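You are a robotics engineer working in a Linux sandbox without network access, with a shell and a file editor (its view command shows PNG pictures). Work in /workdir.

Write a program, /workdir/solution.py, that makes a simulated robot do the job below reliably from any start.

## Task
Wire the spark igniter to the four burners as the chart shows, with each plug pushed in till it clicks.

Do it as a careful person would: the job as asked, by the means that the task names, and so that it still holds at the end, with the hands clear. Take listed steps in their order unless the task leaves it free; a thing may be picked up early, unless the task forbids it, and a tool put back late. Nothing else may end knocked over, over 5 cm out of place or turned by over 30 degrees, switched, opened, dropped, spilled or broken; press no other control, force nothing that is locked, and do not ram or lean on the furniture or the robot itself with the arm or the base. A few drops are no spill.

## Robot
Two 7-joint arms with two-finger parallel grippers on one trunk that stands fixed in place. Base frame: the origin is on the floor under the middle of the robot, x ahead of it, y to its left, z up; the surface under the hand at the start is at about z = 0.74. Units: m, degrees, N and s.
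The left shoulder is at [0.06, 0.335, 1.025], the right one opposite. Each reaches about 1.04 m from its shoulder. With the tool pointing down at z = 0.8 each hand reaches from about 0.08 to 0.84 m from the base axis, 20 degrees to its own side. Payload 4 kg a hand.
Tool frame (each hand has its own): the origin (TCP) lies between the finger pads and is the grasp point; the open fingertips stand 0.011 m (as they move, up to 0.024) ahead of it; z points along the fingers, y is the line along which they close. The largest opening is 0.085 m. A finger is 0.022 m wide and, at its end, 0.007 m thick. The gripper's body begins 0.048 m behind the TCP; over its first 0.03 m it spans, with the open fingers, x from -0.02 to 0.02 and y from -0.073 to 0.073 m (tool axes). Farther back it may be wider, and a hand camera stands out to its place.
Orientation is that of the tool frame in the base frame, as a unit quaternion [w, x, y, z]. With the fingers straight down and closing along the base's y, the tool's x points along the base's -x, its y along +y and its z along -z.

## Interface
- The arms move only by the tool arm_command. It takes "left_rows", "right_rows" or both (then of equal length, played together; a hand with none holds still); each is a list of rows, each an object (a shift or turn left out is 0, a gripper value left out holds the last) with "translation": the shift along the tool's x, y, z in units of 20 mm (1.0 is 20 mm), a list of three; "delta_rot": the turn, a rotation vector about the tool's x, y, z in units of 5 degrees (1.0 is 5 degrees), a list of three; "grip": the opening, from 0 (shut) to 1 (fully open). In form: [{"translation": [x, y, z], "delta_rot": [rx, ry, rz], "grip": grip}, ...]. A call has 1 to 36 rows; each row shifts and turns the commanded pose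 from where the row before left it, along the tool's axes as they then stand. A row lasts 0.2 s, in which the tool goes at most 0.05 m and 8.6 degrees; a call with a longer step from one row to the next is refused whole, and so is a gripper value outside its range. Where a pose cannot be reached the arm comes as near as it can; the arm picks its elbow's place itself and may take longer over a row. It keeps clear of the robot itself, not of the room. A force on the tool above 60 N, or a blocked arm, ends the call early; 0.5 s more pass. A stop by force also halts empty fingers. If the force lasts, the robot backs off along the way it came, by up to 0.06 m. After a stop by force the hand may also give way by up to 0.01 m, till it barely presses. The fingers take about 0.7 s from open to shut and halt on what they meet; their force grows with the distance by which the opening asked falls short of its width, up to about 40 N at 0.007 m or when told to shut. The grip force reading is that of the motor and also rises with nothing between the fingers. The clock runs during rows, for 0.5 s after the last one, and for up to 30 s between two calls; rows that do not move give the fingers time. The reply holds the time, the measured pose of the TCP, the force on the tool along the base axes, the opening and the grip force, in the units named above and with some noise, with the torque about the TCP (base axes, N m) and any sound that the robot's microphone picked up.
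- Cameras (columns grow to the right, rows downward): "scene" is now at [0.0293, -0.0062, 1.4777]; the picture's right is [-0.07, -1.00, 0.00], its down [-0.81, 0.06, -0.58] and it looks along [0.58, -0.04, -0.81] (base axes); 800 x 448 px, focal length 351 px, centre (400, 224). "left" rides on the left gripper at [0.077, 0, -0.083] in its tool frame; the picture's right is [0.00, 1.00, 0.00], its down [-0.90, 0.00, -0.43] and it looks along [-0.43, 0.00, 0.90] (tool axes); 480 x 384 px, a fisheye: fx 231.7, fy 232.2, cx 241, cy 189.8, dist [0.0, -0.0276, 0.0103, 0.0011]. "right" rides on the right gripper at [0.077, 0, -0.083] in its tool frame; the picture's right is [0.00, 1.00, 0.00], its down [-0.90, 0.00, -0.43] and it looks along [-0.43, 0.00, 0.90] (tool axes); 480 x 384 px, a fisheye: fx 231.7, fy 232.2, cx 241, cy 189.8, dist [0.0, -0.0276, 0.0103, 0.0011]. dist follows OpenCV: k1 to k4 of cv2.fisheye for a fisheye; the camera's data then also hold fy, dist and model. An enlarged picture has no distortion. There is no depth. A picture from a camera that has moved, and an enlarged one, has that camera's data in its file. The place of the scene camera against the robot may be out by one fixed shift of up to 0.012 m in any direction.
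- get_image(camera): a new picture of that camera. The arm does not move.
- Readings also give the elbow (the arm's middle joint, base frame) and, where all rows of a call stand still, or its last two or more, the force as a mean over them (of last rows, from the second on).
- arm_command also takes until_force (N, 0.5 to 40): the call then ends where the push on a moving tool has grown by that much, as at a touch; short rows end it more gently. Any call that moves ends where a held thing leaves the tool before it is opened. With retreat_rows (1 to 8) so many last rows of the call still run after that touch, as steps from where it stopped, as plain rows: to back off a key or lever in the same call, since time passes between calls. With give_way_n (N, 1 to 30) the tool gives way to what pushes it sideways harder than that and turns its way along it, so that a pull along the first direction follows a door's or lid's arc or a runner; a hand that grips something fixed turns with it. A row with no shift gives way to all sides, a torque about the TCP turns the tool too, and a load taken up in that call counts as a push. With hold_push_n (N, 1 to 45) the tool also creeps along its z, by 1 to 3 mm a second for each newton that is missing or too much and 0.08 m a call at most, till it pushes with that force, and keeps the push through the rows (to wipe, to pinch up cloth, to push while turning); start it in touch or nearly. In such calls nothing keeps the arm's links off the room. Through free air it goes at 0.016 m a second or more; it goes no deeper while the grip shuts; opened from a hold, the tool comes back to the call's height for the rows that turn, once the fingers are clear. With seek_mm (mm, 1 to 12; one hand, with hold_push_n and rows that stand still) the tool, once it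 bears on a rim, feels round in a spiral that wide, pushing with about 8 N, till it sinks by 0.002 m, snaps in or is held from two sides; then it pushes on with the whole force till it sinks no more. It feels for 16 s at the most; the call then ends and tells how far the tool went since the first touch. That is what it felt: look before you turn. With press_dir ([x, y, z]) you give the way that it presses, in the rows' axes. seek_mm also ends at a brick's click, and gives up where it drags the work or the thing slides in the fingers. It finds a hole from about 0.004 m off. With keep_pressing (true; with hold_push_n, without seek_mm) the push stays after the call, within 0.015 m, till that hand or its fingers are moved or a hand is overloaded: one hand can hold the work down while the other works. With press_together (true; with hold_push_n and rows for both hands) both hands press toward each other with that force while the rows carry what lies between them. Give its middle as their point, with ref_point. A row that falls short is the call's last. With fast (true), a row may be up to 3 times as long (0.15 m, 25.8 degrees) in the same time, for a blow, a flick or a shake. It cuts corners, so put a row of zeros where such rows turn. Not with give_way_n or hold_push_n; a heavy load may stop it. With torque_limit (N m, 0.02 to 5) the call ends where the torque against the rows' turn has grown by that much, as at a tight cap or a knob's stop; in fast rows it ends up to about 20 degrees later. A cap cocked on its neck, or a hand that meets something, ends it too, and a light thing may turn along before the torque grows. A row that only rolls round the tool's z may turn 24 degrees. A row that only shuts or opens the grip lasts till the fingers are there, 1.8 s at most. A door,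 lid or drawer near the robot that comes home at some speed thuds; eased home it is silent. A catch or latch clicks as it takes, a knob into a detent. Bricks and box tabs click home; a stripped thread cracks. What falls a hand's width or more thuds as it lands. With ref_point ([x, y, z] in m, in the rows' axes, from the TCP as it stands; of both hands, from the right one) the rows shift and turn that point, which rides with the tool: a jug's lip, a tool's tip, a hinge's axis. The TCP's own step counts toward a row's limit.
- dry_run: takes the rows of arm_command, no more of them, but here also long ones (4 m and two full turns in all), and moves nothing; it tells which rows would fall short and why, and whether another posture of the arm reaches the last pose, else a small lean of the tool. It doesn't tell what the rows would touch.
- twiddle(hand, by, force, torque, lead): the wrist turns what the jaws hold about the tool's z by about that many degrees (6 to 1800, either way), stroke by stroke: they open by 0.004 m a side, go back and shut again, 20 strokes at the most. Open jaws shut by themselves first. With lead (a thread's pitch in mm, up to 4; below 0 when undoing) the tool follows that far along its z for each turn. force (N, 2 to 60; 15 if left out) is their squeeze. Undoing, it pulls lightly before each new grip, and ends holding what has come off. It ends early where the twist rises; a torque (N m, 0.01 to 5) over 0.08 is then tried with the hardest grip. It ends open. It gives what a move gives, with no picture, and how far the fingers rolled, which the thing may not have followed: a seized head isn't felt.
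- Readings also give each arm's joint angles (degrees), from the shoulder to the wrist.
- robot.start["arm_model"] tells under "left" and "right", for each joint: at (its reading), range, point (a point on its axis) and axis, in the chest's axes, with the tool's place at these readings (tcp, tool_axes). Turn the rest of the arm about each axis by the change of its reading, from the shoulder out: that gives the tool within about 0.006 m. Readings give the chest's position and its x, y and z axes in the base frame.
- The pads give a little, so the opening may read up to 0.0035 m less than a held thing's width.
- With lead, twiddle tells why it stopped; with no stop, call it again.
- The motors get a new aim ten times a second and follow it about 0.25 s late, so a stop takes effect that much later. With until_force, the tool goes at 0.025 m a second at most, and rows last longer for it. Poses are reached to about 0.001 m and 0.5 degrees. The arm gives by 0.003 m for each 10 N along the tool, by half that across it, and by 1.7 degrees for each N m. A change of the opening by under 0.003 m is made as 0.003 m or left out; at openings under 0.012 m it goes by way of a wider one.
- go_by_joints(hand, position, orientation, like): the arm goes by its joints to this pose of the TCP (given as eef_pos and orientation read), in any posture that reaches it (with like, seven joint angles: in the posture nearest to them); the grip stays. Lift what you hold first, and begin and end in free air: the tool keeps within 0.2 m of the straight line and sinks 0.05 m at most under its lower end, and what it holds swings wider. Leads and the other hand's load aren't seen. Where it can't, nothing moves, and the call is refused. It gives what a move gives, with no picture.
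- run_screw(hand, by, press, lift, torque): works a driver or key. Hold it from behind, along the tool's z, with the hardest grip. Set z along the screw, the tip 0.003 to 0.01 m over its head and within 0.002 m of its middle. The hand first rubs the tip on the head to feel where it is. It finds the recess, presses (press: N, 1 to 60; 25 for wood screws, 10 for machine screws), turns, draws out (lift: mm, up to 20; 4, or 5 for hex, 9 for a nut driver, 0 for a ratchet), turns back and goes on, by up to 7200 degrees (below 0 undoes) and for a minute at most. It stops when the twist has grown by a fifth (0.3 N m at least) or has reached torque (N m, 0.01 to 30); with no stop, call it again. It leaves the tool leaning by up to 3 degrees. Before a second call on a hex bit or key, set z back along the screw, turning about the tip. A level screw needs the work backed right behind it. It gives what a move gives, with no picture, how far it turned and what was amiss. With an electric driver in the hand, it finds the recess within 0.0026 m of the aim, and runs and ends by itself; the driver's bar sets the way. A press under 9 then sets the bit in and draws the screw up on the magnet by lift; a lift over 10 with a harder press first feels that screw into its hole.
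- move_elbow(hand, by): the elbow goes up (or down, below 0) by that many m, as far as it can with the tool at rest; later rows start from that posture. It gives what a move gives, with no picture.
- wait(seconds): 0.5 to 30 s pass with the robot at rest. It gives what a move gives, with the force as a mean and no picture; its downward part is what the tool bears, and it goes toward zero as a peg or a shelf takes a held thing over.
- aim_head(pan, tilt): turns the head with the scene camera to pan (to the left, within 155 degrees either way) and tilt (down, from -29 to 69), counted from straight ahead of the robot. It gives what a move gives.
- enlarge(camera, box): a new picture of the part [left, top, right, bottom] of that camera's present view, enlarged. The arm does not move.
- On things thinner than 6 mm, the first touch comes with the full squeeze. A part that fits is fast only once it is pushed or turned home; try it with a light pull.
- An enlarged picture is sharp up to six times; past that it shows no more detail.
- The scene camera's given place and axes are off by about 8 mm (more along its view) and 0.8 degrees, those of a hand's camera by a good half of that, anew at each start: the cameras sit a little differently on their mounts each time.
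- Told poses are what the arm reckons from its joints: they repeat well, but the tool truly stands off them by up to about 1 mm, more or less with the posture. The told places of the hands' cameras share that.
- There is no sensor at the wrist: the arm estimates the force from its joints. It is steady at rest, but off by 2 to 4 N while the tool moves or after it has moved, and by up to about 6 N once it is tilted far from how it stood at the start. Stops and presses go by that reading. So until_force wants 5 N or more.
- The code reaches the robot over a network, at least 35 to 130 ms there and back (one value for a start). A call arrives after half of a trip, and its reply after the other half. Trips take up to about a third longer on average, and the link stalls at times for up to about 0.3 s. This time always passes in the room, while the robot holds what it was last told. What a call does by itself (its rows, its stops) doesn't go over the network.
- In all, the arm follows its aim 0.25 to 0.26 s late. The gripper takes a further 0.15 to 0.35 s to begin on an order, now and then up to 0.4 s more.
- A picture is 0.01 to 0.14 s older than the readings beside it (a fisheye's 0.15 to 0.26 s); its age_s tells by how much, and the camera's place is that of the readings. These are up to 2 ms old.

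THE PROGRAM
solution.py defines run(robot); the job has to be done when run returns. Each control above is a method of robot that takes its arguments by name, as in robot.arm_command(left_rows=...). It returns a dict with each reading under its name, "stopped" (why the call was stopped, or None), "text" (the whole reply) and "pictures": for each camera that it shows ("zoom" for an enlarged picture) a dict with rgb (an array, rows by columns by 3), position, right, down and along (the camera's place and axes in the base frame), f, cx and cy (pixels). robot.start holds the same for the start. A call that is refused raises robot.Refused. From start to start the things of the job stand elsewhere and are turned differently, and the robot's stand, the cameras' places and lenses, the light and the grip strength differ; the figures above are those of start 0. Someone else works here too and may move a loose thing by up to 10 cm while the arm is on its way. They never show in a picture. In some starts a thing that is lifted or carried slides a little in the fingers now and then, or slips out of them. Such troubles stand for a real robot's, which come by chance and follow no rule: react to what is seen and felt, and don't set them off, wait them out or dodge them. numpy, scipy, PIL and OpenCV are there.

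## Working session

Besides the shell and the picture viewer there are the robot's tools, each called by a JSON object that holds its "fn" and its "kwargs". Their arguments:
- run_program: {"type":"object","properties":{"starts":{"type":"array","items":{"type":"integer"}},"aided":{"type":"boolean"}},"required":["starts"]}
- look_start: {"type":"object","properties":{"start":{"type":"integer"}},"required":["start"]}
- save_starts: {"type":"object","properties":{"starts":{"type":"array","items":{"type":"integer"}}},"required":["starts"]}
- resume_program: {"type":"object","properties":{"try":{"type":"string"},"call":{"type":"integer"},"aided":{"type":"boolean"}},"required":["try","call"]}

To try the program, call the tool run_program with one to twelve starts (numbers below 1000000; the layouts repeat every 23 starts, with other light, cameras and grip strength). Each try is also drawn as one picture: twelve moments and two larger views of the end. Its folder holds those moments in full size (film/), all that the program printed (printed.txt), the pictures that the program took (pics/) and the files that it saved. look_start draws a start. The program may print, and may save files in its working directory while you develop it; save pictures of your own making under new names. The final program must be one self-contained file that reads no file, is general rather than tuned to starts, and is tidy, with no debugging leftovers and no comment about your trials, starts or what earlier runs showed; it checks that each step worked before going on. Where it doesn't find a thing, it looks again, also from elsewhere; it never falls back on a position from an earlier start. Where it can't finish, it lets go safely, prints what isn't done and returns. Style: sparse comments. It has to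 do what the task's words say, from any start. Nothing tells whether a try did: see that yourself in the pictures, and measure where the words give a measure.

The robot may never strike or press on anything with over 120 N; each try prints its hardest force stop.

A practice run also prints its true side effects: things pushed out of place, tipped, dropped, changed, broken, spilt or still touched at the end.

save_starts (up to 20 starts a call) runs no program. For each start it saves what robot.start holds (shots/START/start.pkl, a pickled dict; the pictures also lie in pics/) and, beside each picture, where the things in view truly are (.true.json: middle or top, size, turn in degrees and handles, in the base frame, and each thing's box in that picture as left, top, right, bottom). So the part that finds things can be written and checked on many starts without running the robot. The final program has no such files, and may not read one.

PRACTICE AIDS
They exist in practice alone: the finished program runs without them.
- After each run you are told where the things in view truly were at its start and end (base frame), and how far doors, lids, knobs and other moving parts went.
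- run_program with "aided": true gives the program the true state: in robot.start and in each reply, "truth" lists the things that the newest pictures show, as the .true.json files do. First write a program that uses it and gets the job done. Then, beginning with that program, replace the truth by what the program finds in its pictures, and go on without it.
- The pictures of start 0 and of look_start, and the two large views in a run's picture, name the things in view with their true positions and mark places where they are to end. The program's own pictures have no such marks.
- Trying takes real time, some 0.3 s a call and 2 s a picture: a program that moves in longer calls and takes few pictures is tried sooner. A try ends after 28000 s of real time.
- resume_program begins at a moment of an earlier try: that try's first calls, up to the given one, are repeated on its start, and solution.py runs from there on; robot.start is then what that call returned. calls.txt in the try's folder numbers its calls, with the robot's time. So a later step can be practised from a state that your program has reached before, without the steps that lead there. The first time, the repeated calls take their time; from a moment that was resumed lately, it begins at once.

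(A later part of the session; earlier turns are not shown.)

View /workdir/v/m0.png

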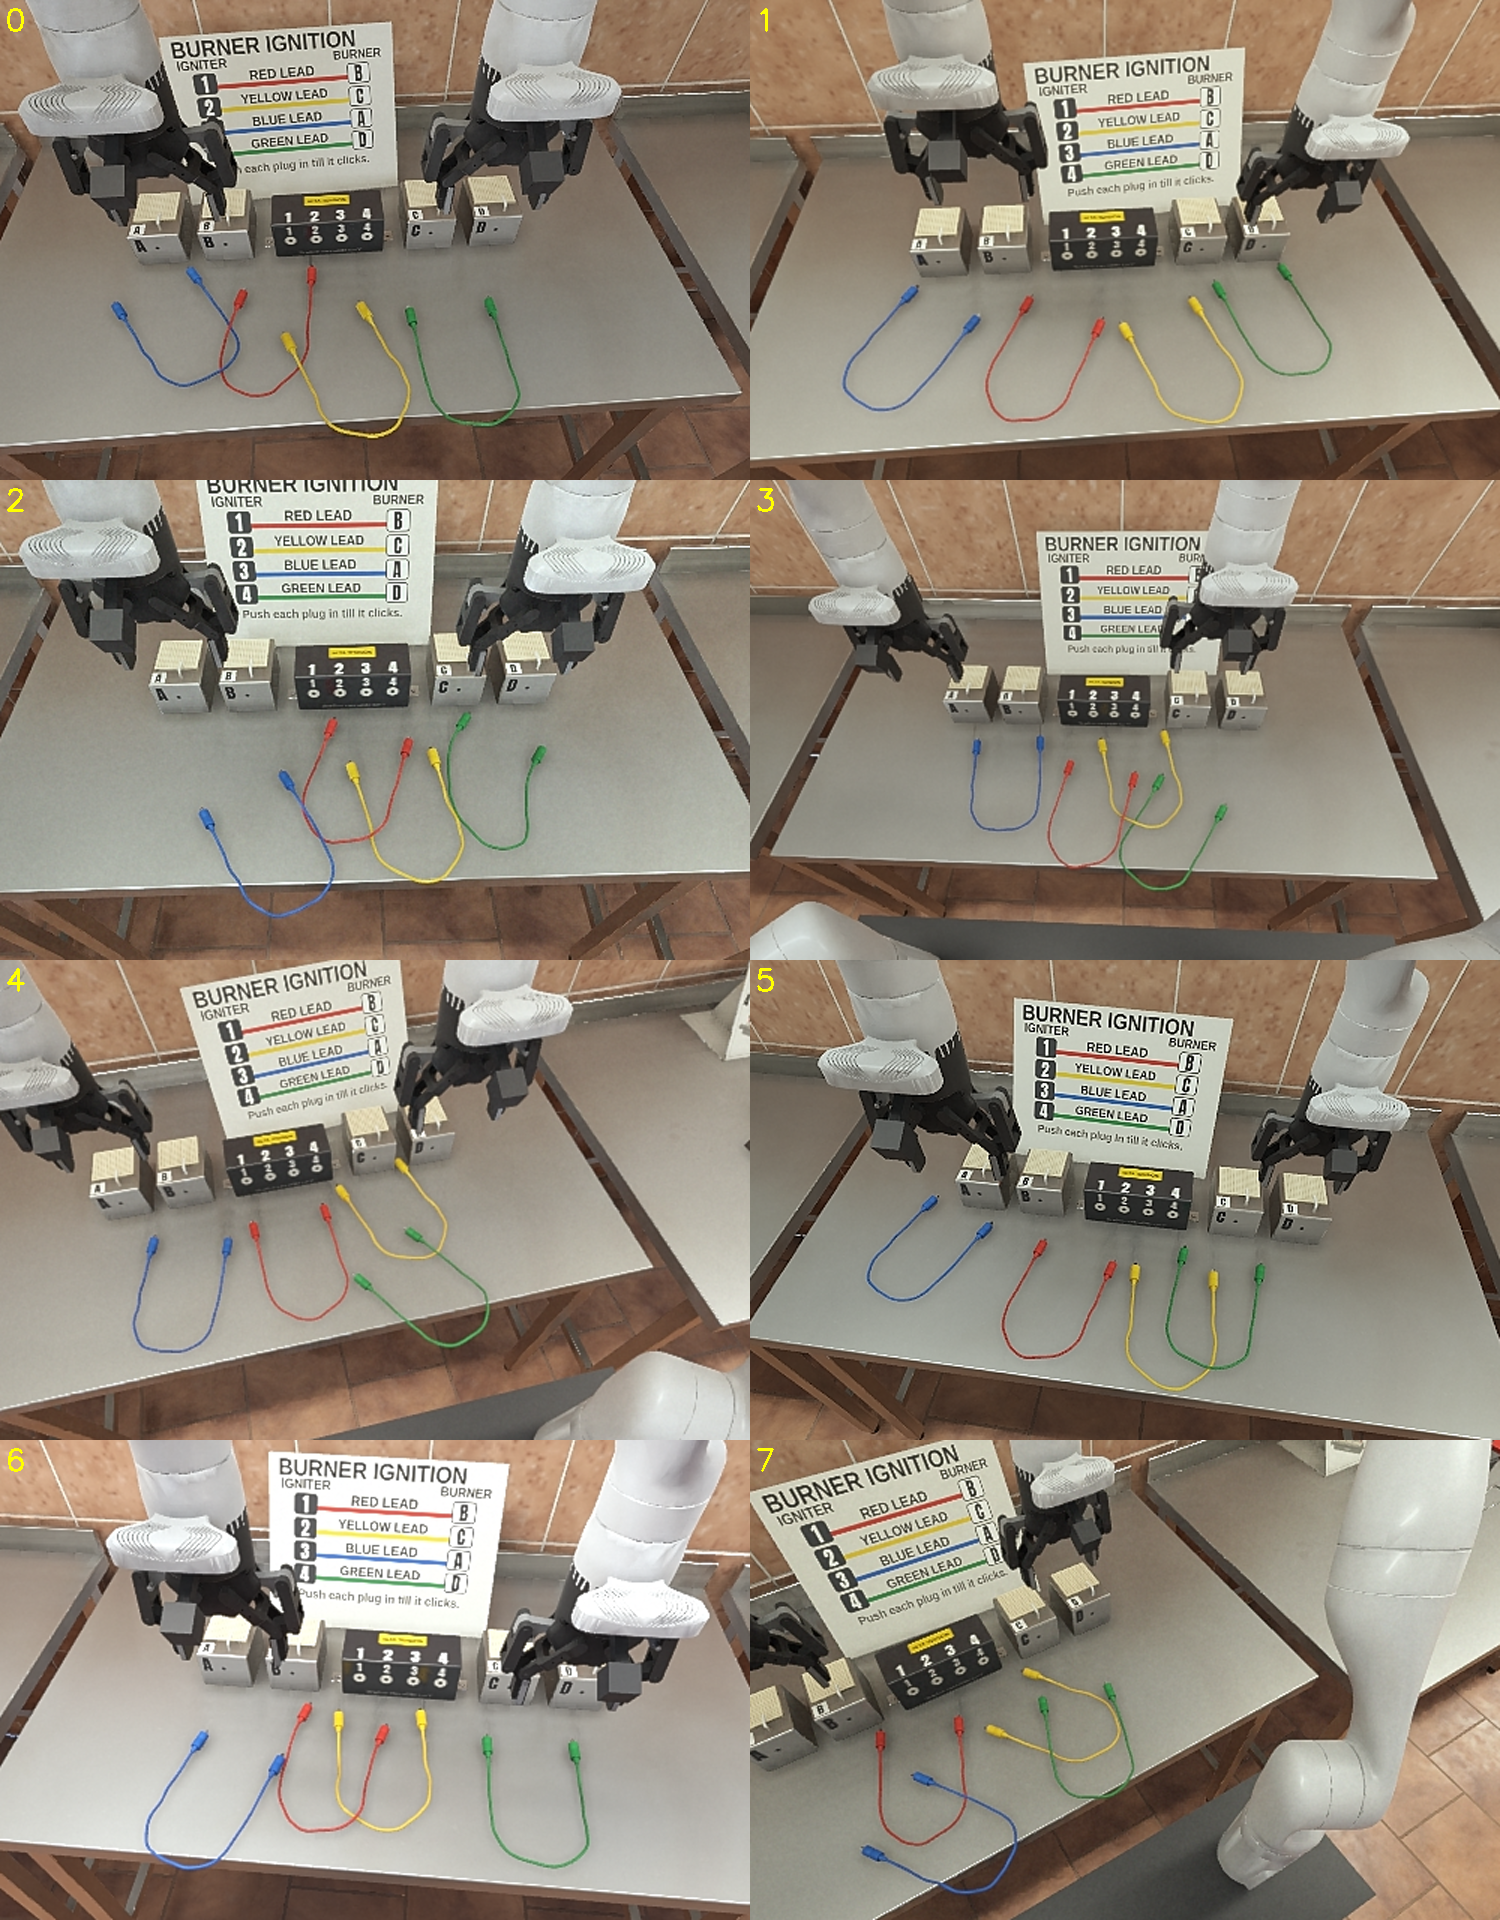

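View /workdir/v/m1.png

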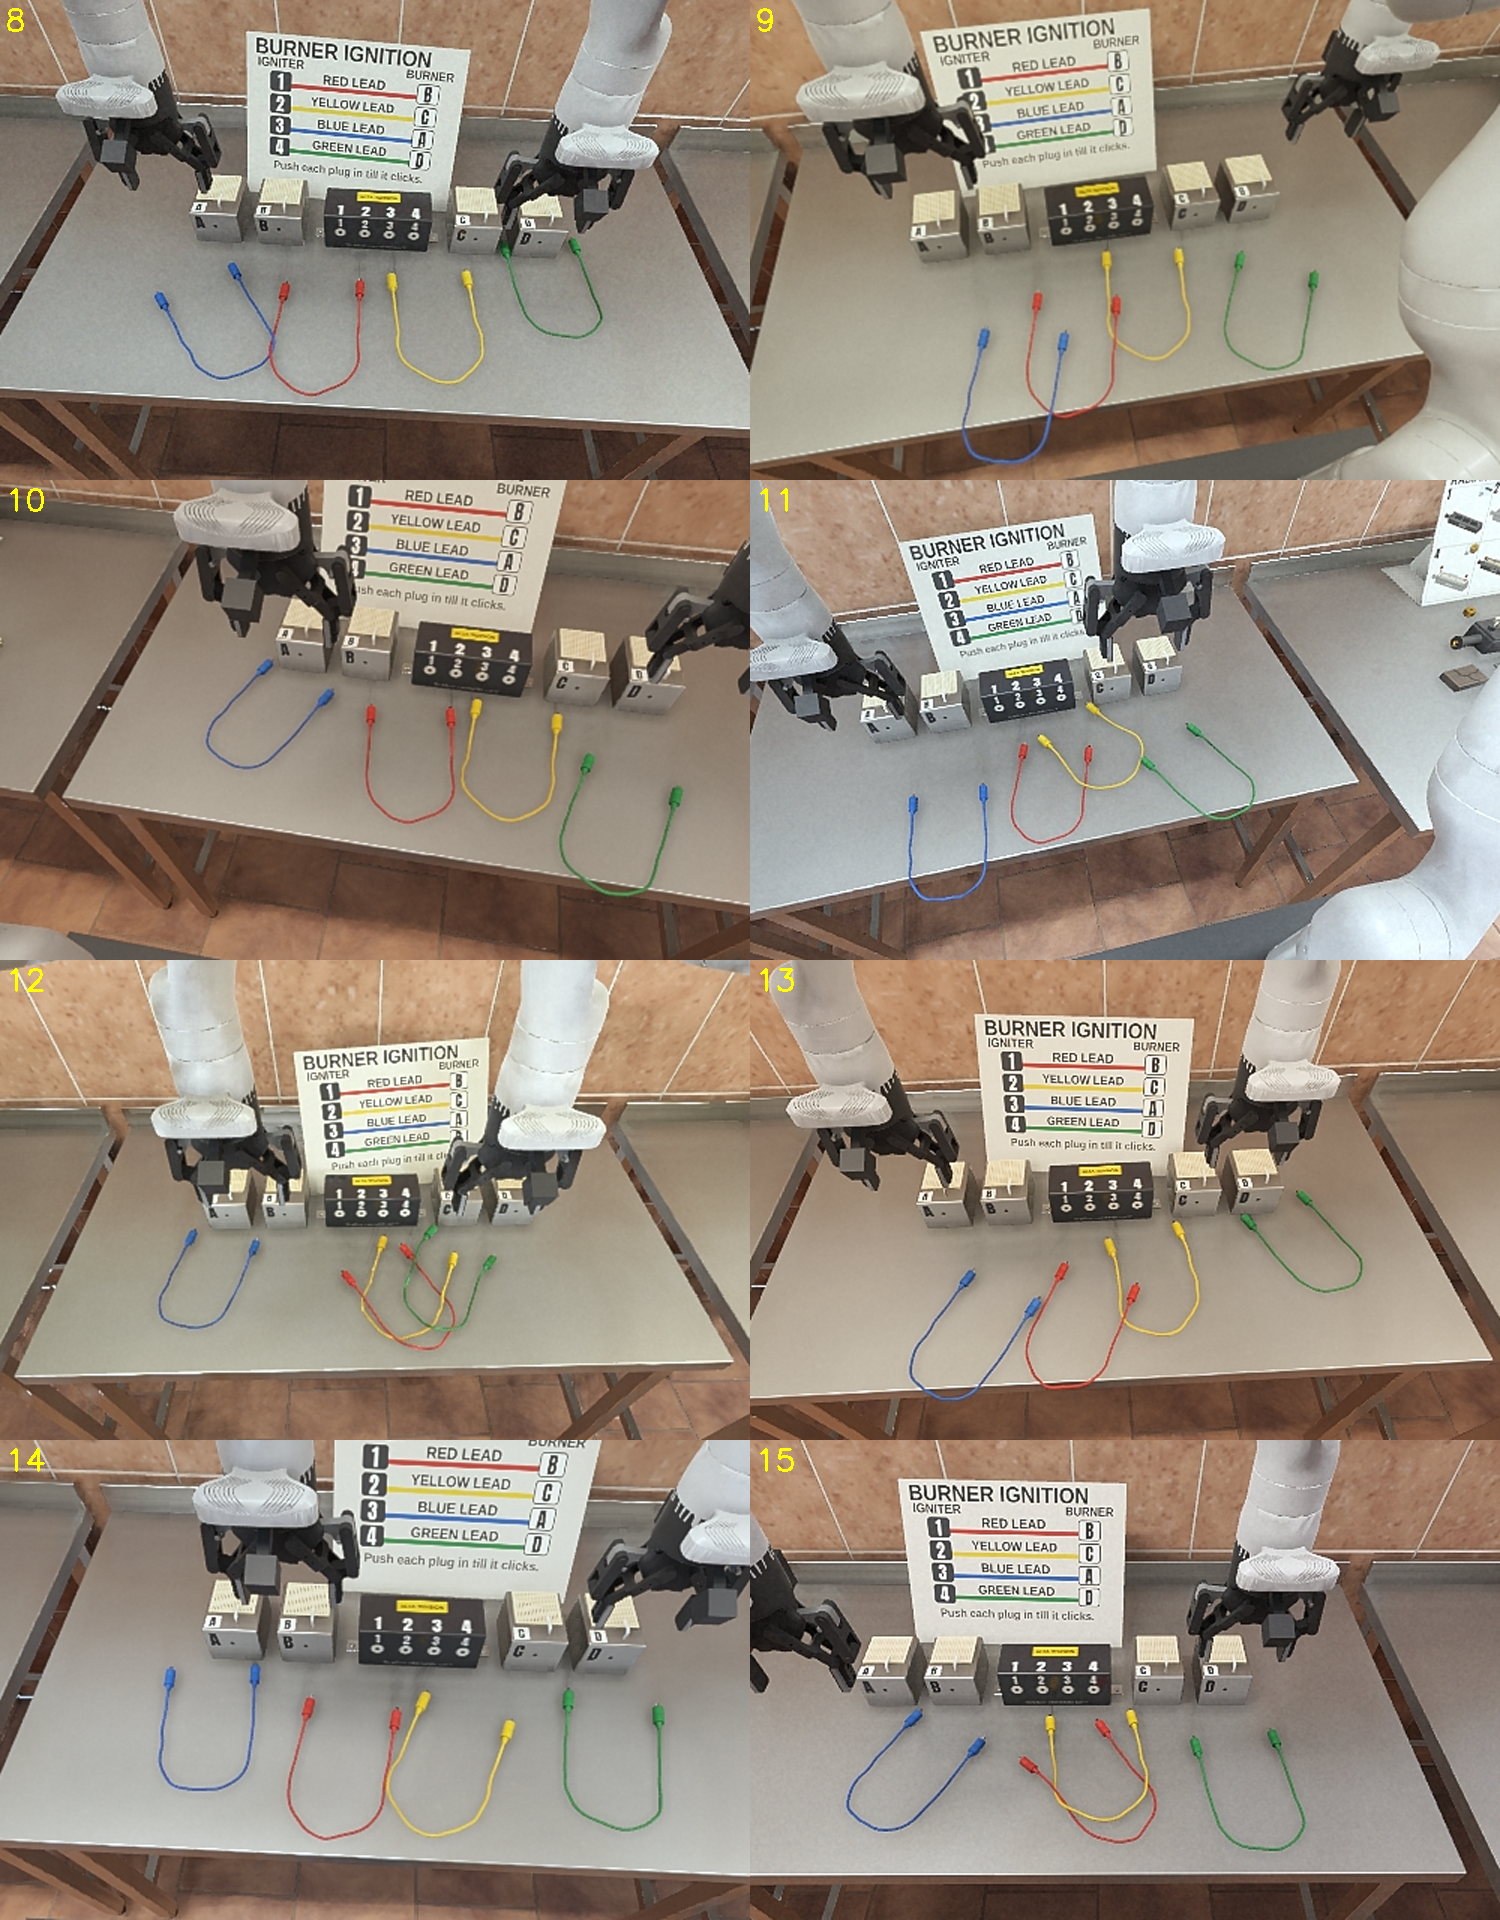

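View /workdir/v/m2.png

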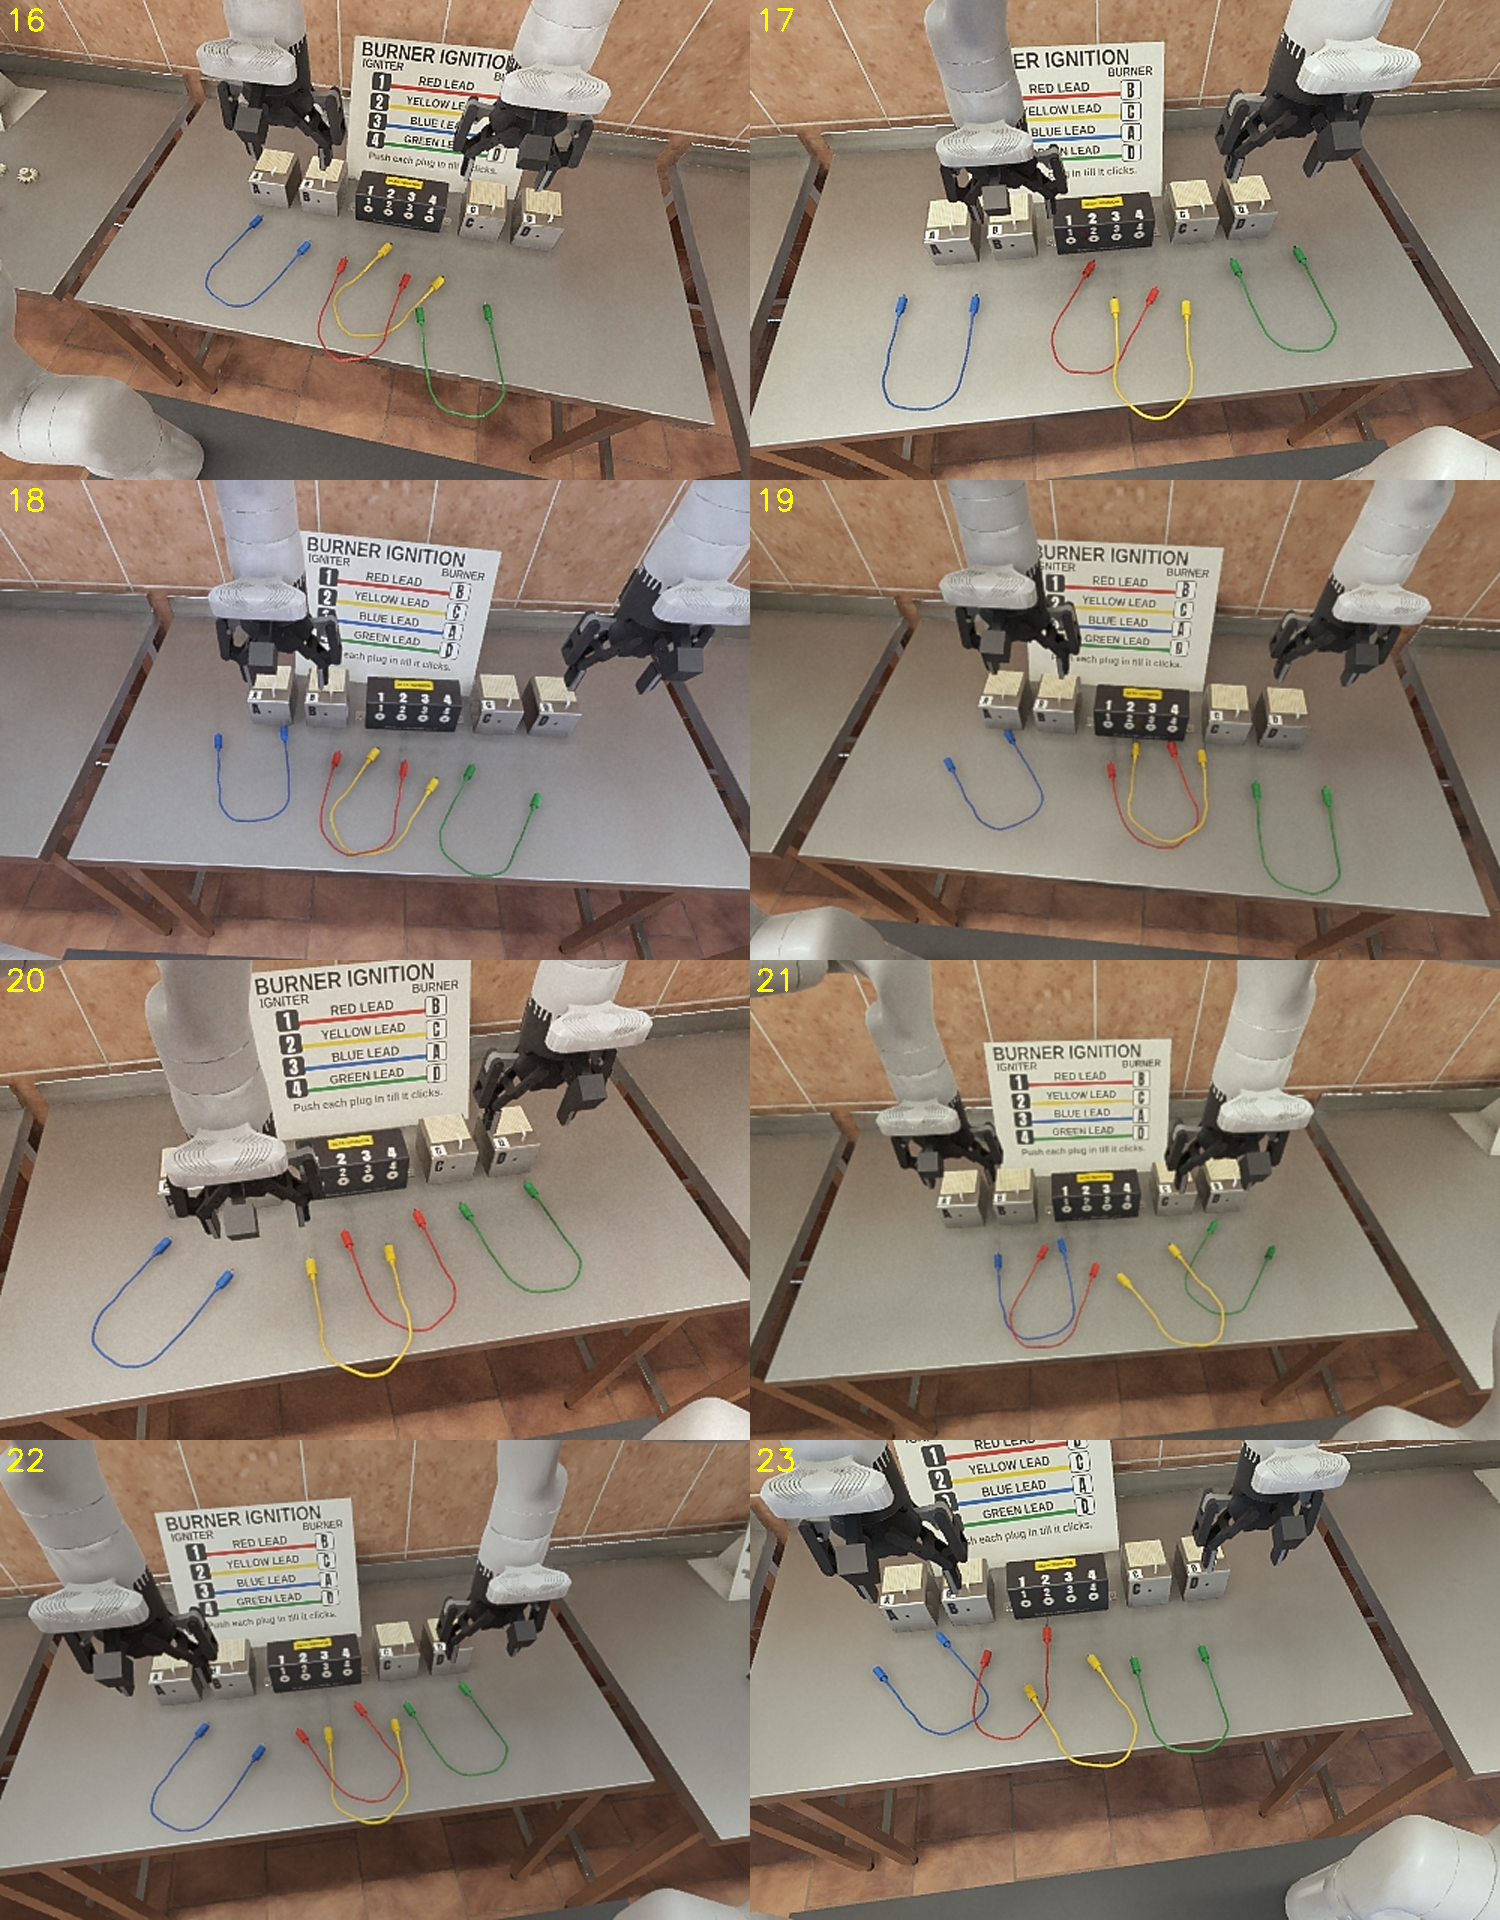

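```bash
cd /workdir; python3 -c "
import json,pickle
for s in list(range(26))+[46,47]:
    t={}
    for c in ['scene','left','right']:
        for x in json.load(open(f'shots/{s}/pics/000_{c}.true.json'))['things']:
            t[(x['name'],tuple(x['centre']))]=x
    d=pickle.load(open(f'shots/{s}/start.pkl','rb'))
    print(s,d['head pan, tilt'],d['chest position'][2],' '.join('%s(%.2f,%.2f,%.3f,%d)'%(x['name'][0],*x['centre'],x['yaw']) for x in t.values() if 'plug' in x['name']), set(x['name'] for x in t.values() if 'plug' not in x['name'] and 'lead' not in x['name']))
"
```

```text
0 [-4.1, 54.5] 1.0249 r(0.65,0.04,0.748,-93) r(0.60,0.16,0.748,-106) y(0.51,0.08,0.748,-67) y(0.56,-0.05,0.748,-67) b(0.66,0.25,0.748,-57) b(0.59,0.36,0.748,-57) g(0.54,-0.13,0.748,-86) g(0.55,-0.27,0.748,-86) set()
1 [-4.1, 54.7] 1.0248 r(0.51,-0.03,0.748,-115) r(0.57,0.10,0.748,-115) y(0.50,-0.08,0.748,-70) y(0.55,-0.21,0.748,-70) b(0.53,0.19,0.748,-121) b(0.61,0.31,0.748,-121) g(0.58,-0.26,0.748,-76) g(0.61,-0.40,0.748,-76) set()
2 [-1.4, 56.7] 1.0249 r(0.55,-0.09,0.748,-107) r(0.60,0.04,0.748,-107) y(0.51,0.00,0.748,-75) y(0.53,-0.13,0.748,-80) b(0.49,0.11,0.748,-60) b(0.42,0.23,0.748,-61) g(0.61,-0.19,0.748,-123) g(0.53,-0.31,0.748,-123) set()
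3 [2.8, 59.2] 1.0247 r(0.45,-0.02,0.749,-102) r(0.48,0.12,0.748,-101) y(0.54,0.05,0.748,-79) y(0.57,-0.09,0.748,-79) b(0.54,0.19,0.748,-84) b(0.53,0.33,0.748,-84) g(0.45,-0.07,0.748,-116) g(0.38,-0.19,0.748,-119) set()
4 [-13.2, 59.8] 1.0246 r(0.57,-0.07,0.748,-86) r(0.56,0.07,0.748,-86) y(0.61,-0.11,0.748,-72) y(0.65,-0.24,0.748,-72) b(0.53,0.12,0.748,-104) b(0.57,0.26,0.748,-104) g(0.40,-0.10,0.748,-57) g(0.48,-0.22,0.748,-56) set()
5 [8.9, 55.0] 1.0248 r(0.53,0.08,0.748,-102) r(0.56,0.22,0.748,-102) y(0.53,0.04,0.748,-88) y(0.54,-0.10,0.748,-88) b(0.59,0.34,0.748,-112) b(0.64,0.47,0.748,-112) g(0.58,-0.05,0.748,-98) g(0.56,-0.19,0.748,-98) set()
6 [5.0, 53.2] 1.0249 r(0.61,0.02,0.748,-105) r(0.65,0.16,0.748,-105) y(0.63,0.10,0.748,-84) y(0.65,-0.04,0.748,-84) b(0.53,0.18,0.748,-105) b(0.57,0.32,0.748,-105) g(0.60,-0.15,0.748,-90) g(0.60,-0.29,0.748,-90) set()
7 [-29.7, 61.3] 1.0248 r(0.52,-0.03,0.748,-108) r(0.56,0.11,0.748,-108) y(0.47,-0.08,0.748,-54) y(0.55,-0.19,0.748,-53) b(0.45,0.07,0.748,-53) b(0.36,0.18,0.748,-54) g(0.48,-0.18,0.748,-108) g(0.44,-0.30,0.748,-101) {'wiring chart'}
8 [3.3, 52.9] 1.0249 r(0.59,0.03,0.748,-89) r(0.58,0.16,0.748,-92) y(0.62,-0.03,0.748,-84) y(0.63,-0.17,0.748,-84) b(0.62,0.26,0.748,-58) b(0.55,0.38,0.748,-54) g(0.71,-0.25,0.748,-83) g(0.73,-0.39,0.748,-83) set()
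9 [-8.6, 59.9] 1.0246 r(0.44,-0.10,0.748,-102) r(0.48,0.04,0.748,-103) y(0.55,-0.10,0.748,-97) y(0.53,-0.24,0.748,-97) b(0.39,0.00,0.748,-107) b(0.42,0.14,0.748,-105) g(0.50,-0.35,0.748,-118) g(0.44,-0.48,0.748,-118) set()
10 [10.1, 57.9] 1.0248 r(0.63,-0.03,0.748,-83) r(0.61,0.11,0.748,-83) y(0.66,-0.07,0.748,-94) y(0.65,-0.21,0.748,-94) b(0.64,0.20,0.748,-113) b(0.69,0.33,0.748,-113) g(0.57,-0.26,0.748,-108) g(0.53,-0.39,0.748,-108) set()
11 [-13.9, 57.7] 1.0249 r(0.56,-0.10,0.748,-107) r(0.60,0.04,0.748,-107) y(0.61,-0.01,0.748,-60) y(0.68,-0.14,0.748,-60) b(0.51,0.13,0.748,-92) b(0.52,0.26,0.748,-92) g(0.51,-0.22,0.748,-63) g(0.57,-0.34,0.748,-63) set()
12 [-1.8, 52.1] 1.0249 r(0.62,-0.12,0.748,-62) r(0.56,0.00,0.748,-56) y(0.65,-0.07,0.748,-107) y(0.60,-0.21,0.748,-110) b(0.64,0.20,0.748,-102) b(0.67,0.34,0.748,-102) g(0.68,-0.17,0.748,-128) g(0.59,-0.29,0.748,-128) set()
13 [-2.2, 55.5] 1.0247 r(0.47,-0.05,0.748,-113) r(0.53,0.08,0.748,-113) y(0.58,-0.01,0.748,-76) y(0.61,-0.15,0.748,-76) b(0.45,0.13,0.748,-119) b(0.52,0.25,0.748,-119) g(0.62,-0.29,0.748,-66) g(0.68,-0.42,0.748,-66) set()
14 [3.5, 60.2] 1.0248 r(0.49,-0.01,0.748,-97) r(0.51,0.12,0.748,-97) y(0.53,-0.06,0.748,-110) y(0.48,-0.19,0.748,-110) b(0.56,0.22,0.748,-84) b(0.55,0.36,0.748,-84) g(0.54,-0.29,0.748,-99) g(0.52,-0.43,0.748,-99) set()
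15 [-0.7, 52.3] 1.0249 r(0.64,0.01,0.748,-61) r(0.56,0.14,0.749,-44) y(0.65,0.11,0.748,-84) y(0.66,-0.04,0.748,-78) b(0.60,0.23,0.748,-118) b(0.67,0.36,0.748,-118) g(0.60,-0.15,0.748,-83) g(0.62,-0.29,0.748,-83) set()
16 [11.9, 59.2] 1.0248 r(0.50,0.01,0.748,-101) r(0.51,0.15,0.748,-96) y(0.57,0.06,0.748,-118) y(0.51,-0.06,0.748,-119) b(0.54,0.24,0.748,-111) b(0.59,0.37,0.748,-111) g(0.42,-0.03,0.748,-75) g(0.46,-0.17,0.748,-75) set()
17 [-7.3, 58.5] 1.0246 r(0.47,-0.13,0.748,-123) r(0.55,-0.01,0.748,-122) y(0.46,-0.05,0.748,-93) y(0.44,-0.19,0.748,-99) b(0.49,0.21,0.748,-96) b(0.51,0.35,0.748,-96) g(0.52,-0.31,0.748,-83) g(0.54,-0.45,0.748,-83) {'wiring chart'}
18 [2.4, 56.4] 1.0247 r(0.54,-0.08,0.748,-99) r(0.56,0.06,0.748,-101) y(0.57,-0.02,0.748,-119) y(0.50,-0.14,0.748,-119) b(0.62,0.17,0.748,-78) b(0.59,0.31,0.748,-78) g(0.54,-0.22,0.748,-117) g(0.48,-0.34,0.748,-117) set()
19 [5.1, 58.2] 1.0248 r(0.57,-0.07,0.748,-70) r(0.51,0.05,0.748,-78) y(0.56,0.01,0.748,-92) y(0.56,-0.14,0.748,-84) b(0.57,0.29,0.748,-53) b(0.49,0.40,0.748,-53) g(0.48,-0.24,0.748,-90) g(0.48,-0.39,0.748,-90) set()
20 [-9.7, 56.4] 1.0248 r(0.57,-0.20,0.748,-80) r(0.55,-0.07,0.748,-80) y(0.49,0.00,0.748,-88) y(0.50,-0.14,0.748,-89) b(0.50,0.15,0.748,-130) b(0.59,0.26,0.748,-130) g(0.57,-0.29,0.748,-78) g(0.60,-0.43,0.748,-78) set()
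21 [-5.9, 55.5] 1.0248 r(0.50,-0.03,0.748,-110) r(0.56,0.08,0.748,-114) y(0.47,-0.09,0.748,-57) y(0.54,-0.22,0.748,-66) b(0.58,0.04,0.748,-81) b(0.54,0.17,0.748,-85) g(0.60,-0.32,0.748,-127) g(0.52,-0.43,0.748,-126) set()
22 [-8.5, 55.4] 1.0249 r(0.62,-0.09,0.748,-67) r(0.57,0.04,0.748,-64) y(0.56,-0.01,0.748,-91) y(0.56,-0.15,0.748,-89) b(0.54,0.13,0.748,-122) b(0.61,0.25,0.748,-122) g(0.60,-0.19,0.748,-73) g(0.65,-0.33,0.748,-73) set()
23 [-7.9, 62.7] 1.0249 r(0.65,0.04,0.748,-93) r(0.60,0.16,0.748,-106) y(0.51,0.08,0.748,-67) y(0.56,-0.05,0.748,-67) b(0.66,0.25,0.748,-57) b(0.59,0.36,0.748,-57) g(0.54,-0.13,0.748,-86) g(0.55,-0.27,0.748,-86) set()
24 [-4.8, 55.2] 1.0247 r(0.51,-0.03,0.748,-115) r(0.57,0.10,0.748,-115) y(0.50,-0.08,0.748,-70) y(0.55,-0.21,0.748,-70) b(0.53,0.19,0.748,-121) b(0.61,0.31,0.748,-121) g(0.58,-0.26,0.748,-76) g(0.61,-0.40,0.748,-76) set()
25 [0.7, 56.9] 1.0247 r(0.55,-0.09,0.748,-107) r(0.60,0.04,0.748,-107) y(0.51,0.00,0.748,-75) y(0.53,-0.13,0.748,-80) b(0.49,0.11,0.748,-60) b(0.42,0.23,0.748,-61) g(0.61,-0.19,0.748,-123) g(0.53,-0.31,0.748,-123) set()
46 [3.6, 54.2] 1.0247 r(0.65,0.04,0.748,-93) r(0.60,0.16,0.748,-106) y(0.51,0.08,0.748,-67) y(0.56,-0.05,0.748,-67) b(0.66,0.25,0.748,-57) b(0.59,0.36,0.748,-57) g(0.54,-0.13,0.748,-86) g(0.55,-0.27,0.748,-86) set()
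47 [-8.3, 56.0] 1.0248 r(0.51,-0.03,0.748,-115) r(0.57,0.10,0.748,-115) y(0.50,-0.08,0.748,-70) y(0.55,-0.21,0.748,-70) b(0.53,0.19,0.748,-121) b(0.61,0.31,0.748,-121) g(0.58,-0.26,0.748,-76) g(0.61,-0.40,0.748,-76) set()
```

```bash
mkdir -p /workdir/dev && cd /workdir/dev && cat > base.py <<'EOF'
import numpy as np, cv2, pickle
from scipy.spatial.transform import Rotation as Rot

def quat_to_R(q):
    return Rot.from_quat([q[1], q[2], q[3], q[0]]).as_matrix()

def tool_R(yaw=0.0, tilt=0.0):
    down = np.diag([-1.0, 1.0, -1.0])
    return Rot.from_euler('z', yaw, degrees=True).as_matrix() @ Rot.from_euler('y', -tilt, degrees=True).as_matrix() @ down

class Bot:
    def __init__(s, robot):
        s.r = robot; s.last = robot.start; s.n = 0
    def pose(s, h):
        return np.array(s.last[h + '_eef_pos']), quat_to_R(s.last[h + '_orientation'])
    def rows(s, p0, R0, p1, R1, step=0.04, turn=7.5, n=None):
        rv = Rot.from_matrix(R0.T @ R1).as_rotvec()
        if n is None:
            n = int(max(1, np.ceil(np.linalg.norm(p1 - p0) / step), np.ceil(np.degrees(np.linalg.norm(rv)) / turn)))
        out = []
        for i in range(n):
            R = R0 @ Rot.from_rotvec(rv * i / n).as_matrix()
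            out.append({'translation': (R.T @ (p1 - p0) / n / 0.02).tolist(), 'delta_rot': (np.degrees(rv) / n / 5).tolist()})
        return out
    def go(s, h, p, R=None, grip=None, step=0.04, **kw):
        p0, R0 = s.pose(h)
        rows = s.rows(p0, R0, np.array(p, float), R0 if R is None else R, step)
        if grip is not None: rows[0]['grip'] = grip
        s.last = s.r.arm_command(**{h + '_rows': rows}, **kw)
        print('go', h, np.round(p, 4), '->', s.last[h + '_eef_pos'], s.last[h + '_orientation'], s.last['stopped'], s.last[h + '_wrist_force'], s.last[h+'_grip_width'], list(s.last.get('pictures', {})))
        return s.last
    def keep(s, name, rep):
        pickle.dump(rep, open(name + '.pkl', 'wb'))
        for c, p in rep['pictures'].items():
            cv2.imwrite(f'{name}_{c}.png', p['rgb'][:, :, ::-1])
        return rep
EOF
cat > e1.py <<'EOF'
def run(robot):
    b = Bot(robot)
    b.go('left', [0.35, 0.42, 1.05], tool_R())
    print(b.last['text'])
    b.go('right', [0.35, -0.42, 1.05], tool_R())
    r = robot.aim_head(pan=0, tilt=42); print(r['text'], list(r.get('pictures', {})))
    r = b.keep('s', robot.get_image(camera='scene')); print(r['text'])
    r = b.keep('z1', robot.enlarge(camera='scene', box=[250, 130, 550, 300])); print(r['text'], {k: (v if k != 'rgb' else v.shape) for k, v in r['pictures']['zoom'].items()})
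    b.keep('z2', robot.enlarge(camera='scene', box=[335, 200, 468, 275]))
    b.go('left', [0.6, 0.05, 0.86], tool_R())
    b.keep('h1', robot.get_image(camera='left'))
    b.go('left', [0.66, 0.05, 0.82], tool_R(0, 25))
    b.keep('h2', robot.get_image(camera='left'))
    r = b.keep('h3', robot.enlarge(camera='left', box=[140, 120, 340, 280])); print(r['text'], {k: (v if k != 'rgb' else v.shape) for k, v in r['pictures']['zoom'].items()})
    b.go('left', [0.66, 0.23, 0.82], tool_R(0, 25))
    b.keep('h4', robot.get_image(camera='left'))
    b.keep('h5', robot.enlarge(camera='left', box=[140, 120, 340, 280]))
    b.go('left', [0.569, 0.097, 0.80], tool_R(65))
    b.keep('h6', robot.get_image(camera='left'))
    b.keep('h7', robot.enlarge(camera='left', box=[160, 130, 320, 260]))
    b.go('left', [0.569, 0.097, 0.95], tool_R(0))
EOF
cat base.py e1.py > ../solution.py
```

```text
(no output)
```

{"fn": "run_program", "kwargs": {"starts": [1], "aided": true}}

```text
start 1: the program ran to its end; ended at 19 s after 18 calls; force stops 1, the hardest at 126 N; side effects: none; picture: runs/004_start1/film.png
truly, at the start (base frame, m): red ignition lead middle [0.424, 0.087, 0.743]; red plug middle [0.51, -0.03, 0.748], turned -115.0 degrees; red plug middle [0.569, 0.097, 0.748], turned -115.0 degrees; yellow ignition lead middle [0.403, -0.188, 0.743]; yellow plug middle [0.499, -0.079, 0.748], turned -70.0 degrees; yellow plug middle [0.546, -0.211, 0.748], turned -70.0 degrees; blue ignition lead middle [0.461, 0.318, 0.743]; blue plug middle [0.534, 0.192, 0.748], turned -121.0 degrees; blue plug middle [0.606, 0.311, 0.748], turned -121.0 degrees; green ignition lead middle [0.474, -0.36, 0.743]; green plug middle [0.58, -0.261, 0.748], turned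 -76.0 degrees; green plug middle [0.615, -0.397, 0.748], turned -76.0 degrees
truly, at the end (base frame, m): red ignition lead middle [0.424, 0.087, 0.743]; red plug middle [0.51, -0.03, 0.748], turned -115.0 degrees; red plug middle [0.569, 0.097, 0.748], turned -115.0 degrees; yellow ignition lead middle [0.403, -0.188, 0.743]; yellow plug middle [0.499, -0.079, 0.748], turned -70.0 degrees; yellow plug middle [0.546, -0.211, 0.748], turned -70.0 degrees; blue ignition lead middle [0.461, 0.318, 0.743]; blue plug middle [0.534, 0.192, 0.748], turned -121.0 degrees; blue plug middle [0.606, 0.311, 0.748], turned -121.0 degrees; green ignition lead middle [0.474, -0.36, 0.743]; green plug middle [0.58, -0.261, 0.748], turned -76.0 degrees; green plug middle [0.615, -0.397, 0.748], turned -76.0 degrees; wiring chart middle [0.888, -0.135, 0.873], turned -85.0 degrees
7.4, 31.4, 83.8, 141.1]
right_elbow: [0.232, -0.4699, 1.3829]
left joints allow a turn about the tool's z of: [50.0, -360.0]
chest position: [0.0001, -0.0001, 1.0248]
chest axes: [[1.0, 0.0, 0.0], [0.0, 1.0, 0.0], [0.0, 0.0, 1.0]]
head pan, tilt: [-4.1, 54.7]
go right [ 0.35 -0.42  1.05] -> [0.349, -0.42, 1.0505] [0.002, -0.001, 1.0, 0.001] None [0.8, -0.7, 0.3] 0.0853 []
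clock: 7.0
left_eef_pos: [0.3498, 0.4202, 1.0496]
left_orientation: [0.0, 0.0, 1.0, 0.0]
left_wrist_force: [-0.3, -1.2, -0.7]
left_torque: [0.15, -0.11, 0.05]
left_grip_width: 0.0853
left_gripper_force: 0.1
left_joint angles: [-91.0, 20.0, -94.0, 104.2, 20.4, 77.9, 172.3]
left_elbow: [0.045, 0.4679, 1.4221]
right_eef_pos: [0.3497, -0.4197, 1.05]
right_orientation: [-0.001, 0.0, 1.0, 0.0]
right_wrist_force: [0.6, -0.6, 1.0]
right_torque: [0.06, 0.13, -0.06]
right_grip_width: 0.0853
right_gripper_force: 0.1
right_joint angles: [-86.1, 30.8, -102.3, 104.2, 30.2, 84.0, 158.4]
right_elbow: [0.061, -0.5399, 1.389]
chest position: [0.0001, -0.0001, 1.0248]
chest axes: [[1.0, 0.0, 0.0], [0.0, 1.0, 0.0], [0.0, 0.0, 1.0]]
head pan, tilt: [-0.1, 42.0] []
taken
2.64 times; it has an f, cx and cy of its own {'position': array([ 4.4300e-02, -1.0000e-04,  1.4982e+00]), 'right': array([-9.e-04, -1.e+00,  0.e+00]), 'down': array([-6.689e-01,  6.000e-04, -7.434e-01]), 'along': array([ 7.434e-01, -7.000e-04, -6.689e-01]), 'f': 858.5, 'cx': 400.0, 'cy': 247.7, 'age_s': 0.029, 'rgb': (448, 800, 3)}
go left [0.6  0.05 0.86] -> [0.6009, 0.0503, 0.8612] [0.001, 0.0, 1.0, 0.0] None [0.4, 0.1, 0.4] 0.0853 []
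go left [0.66 0.05 0.82] -> [0.6483, 0.0374, 0.8296] [0.216, 0.013, 0.976, -0.014] None [-22.5, -1.8, 17.3] 0.0847 []
2.12 times; it has an f, cx and cy of its own {'position': array([0.5435, 0.0419, 0.8721]), 'right': array([ 0.0327,  0.9992, -0.0241]), 'down': array([ 0.6361, -0.0022,  0.7716]), 'along': array([ 0.7709, -0.0406, -0.6357]), 'f': 490.5, 'cx': 242.6, 'cy': 213.4, 'age_s': 0.233, 'rgb': (480, 480, 3)}
go left [0.66 0.23 0.82] -> [0.6618, 0.1444, 0.828] [0.226, 0.008, 0.974, -0.031] stopped in row 5 (left hand): the force on the tool passed its limit at 126 N (the readings are from after the stop); the commanded pose is now the measured one [-1.4, 1.9, -0.1] 0.0853 []
go left [0.569 0.097 0.8  ] -> [0.5684, 0.0958, 0.7996] [0.004, -0.534, 0.845, 0.005] None [-0.6, -0.3, 1.4] 0.0853 []
go left [0.569 0.097 0.95 ] -> [0.5694, 0.0985, 0.9499] [0.0, -0.001, 1.0, 0.0] None [0.7, -0.2, -0.4] 0.0853 []
```

```bash
cd /workdir/runs/004_start1; ls . pics; cat calls.txt | cut -c1-200; head -12 printed.txt
```

```text
.:
calls.txt
film
film.png
h1.pkl
h1_left.png
h2.pkl
h2_left.png
h3.pkl
h3_zoom.png
h4.pkl
h4_left.png
h5.pkl
h5_zoom.png
h6.pkl
h6_left.png
h7.pkl
h7_zoom.png
pics
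printed.txt
s.pkl
s_scene.png
solution.py
z1.pkl
z1_zoom.png
z2.pkl
z2_zoom.png

pics:
000_left.json
000_left.png
000_right.json
000_right.png
000_scene.json
000_scene.png
005_scene.json
005_scene.png
006_zoom.json
006_zoom.png
007_zoom.json
007_zoom.png
009_left.json
009_left.png
012_left.json
012_left.png
013_zoom.json
013_zoom.png
015_left.json
015_left.png
016_zoom.json
016_zoom.png
018_left.json
018_left.png
019_zoom.json
019_zoom.png
1 4.2 s arm_command
2 5.8 s arm_command
3 7.0 s aim_head
4 7.0 s get_image
5 7.1 s enlarge
6 7.2 s enlarge
7 11.1 s arm_command
8 11.1 s get_image
9 12.5 s arm_command
10 12.5 s get_image
11 12.6 s enlarge
12 14.1 s arm_command
13 14.1 s get_image
14 14.2 s enlarge
15 16.8 s arm_command
16 16.8 s get_image
17 16.9 s enlarge
18 19.2 s arm_command
go left [0.35 0.42 1.05] -> [0.3494, 0.4206, 1.0494] [0.002, 0.0, 1.0, -0.002] None [-0.3, -0.6, 0.0] 0.0853 []
clock: 4.2
left_eef_pos: [0.3494, 0.4206, 1.0494]
left_orientation: [0.002, 0.0, 1.0, -0.002]
left_wrist_force: [-0.3, -0.6, 0.0]
left_torque: [-0.08, 0.02, 0.05]
left_grip_width: 0.0853
left_gripper_force: 0.0
left_joint angles: [-91.4, 20.2, -94.3, 104.3, 20.4, 77.9, 172.4]
left_elbow: [0.0441, 0.4691, 1.422]
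right_eef_pos: [0.4721, -0.2688, 1.0424]
right_orientation: [-0.001, 0.0, 1.0, 0.0]
```

View /workdir/runs/004_start1/z1_zoom.png

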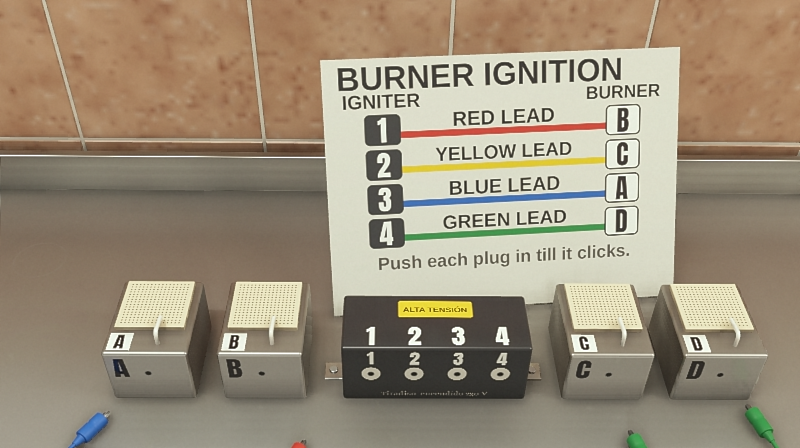

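View /workdir/runs/004_start1/film.png

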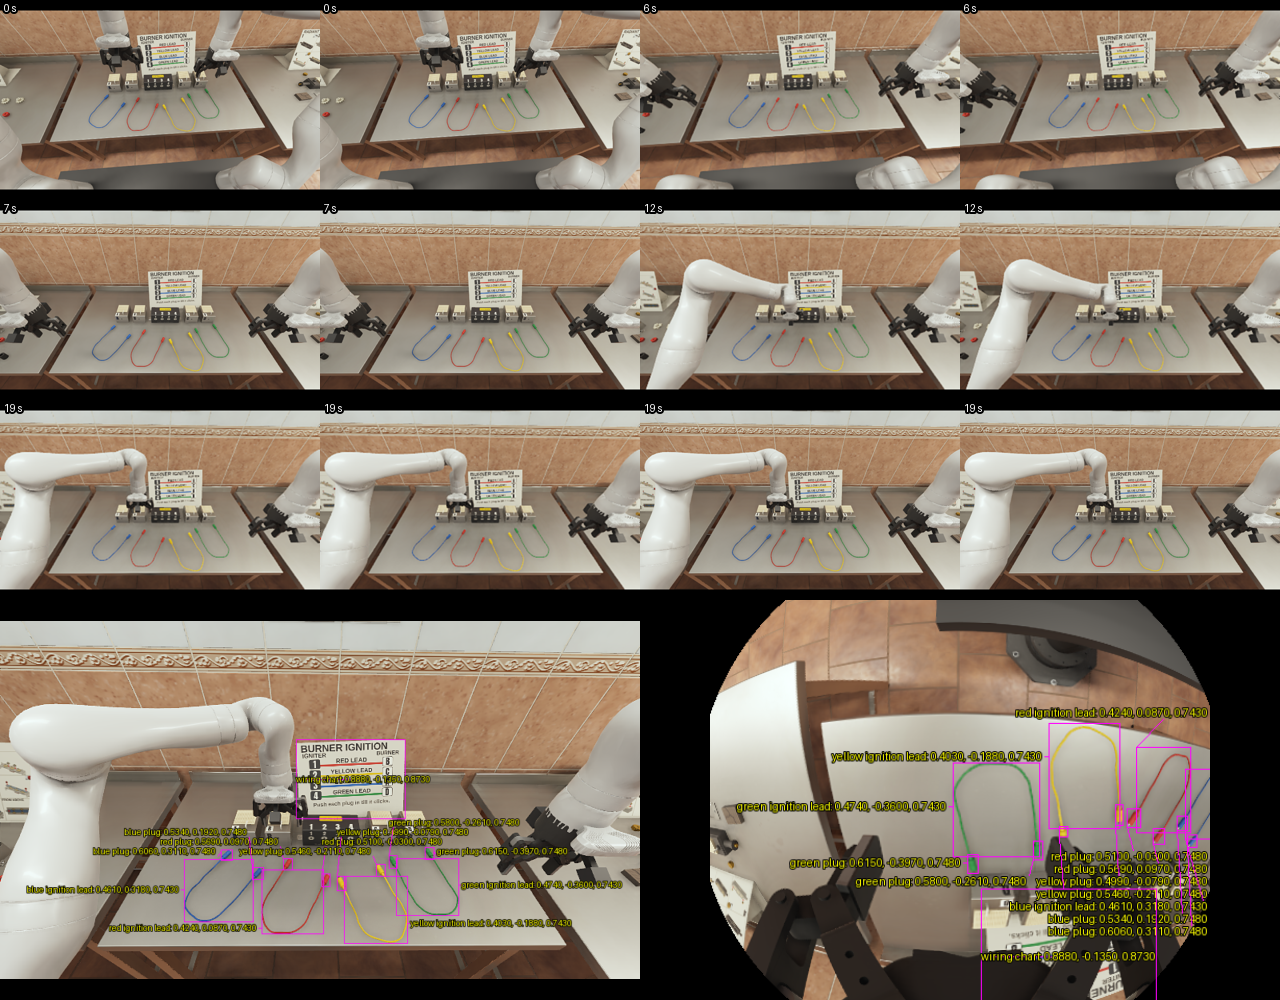

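```bash
cd /workdir/runs/004_start1; python3 -c "
import cv2,numpy as np
def L(n):
    im=cv2.imread(n); 
    o=np.zeros((480,480,3),np.uint8); o[:im.shape[0],:im.shape[1]]=im; return o
a=np.hstack([L('h1_left.png'),L('h2_left.png'),L('h3_zoom.png')]);b=np.hstack([L('h5_zoom.png'),L('h6_left.png'),L('h7_zoom.png')])
cv2.imwrite('/workdir/v/a.png',np.vstack([a,b]))
"
```

```text
(no output)
```

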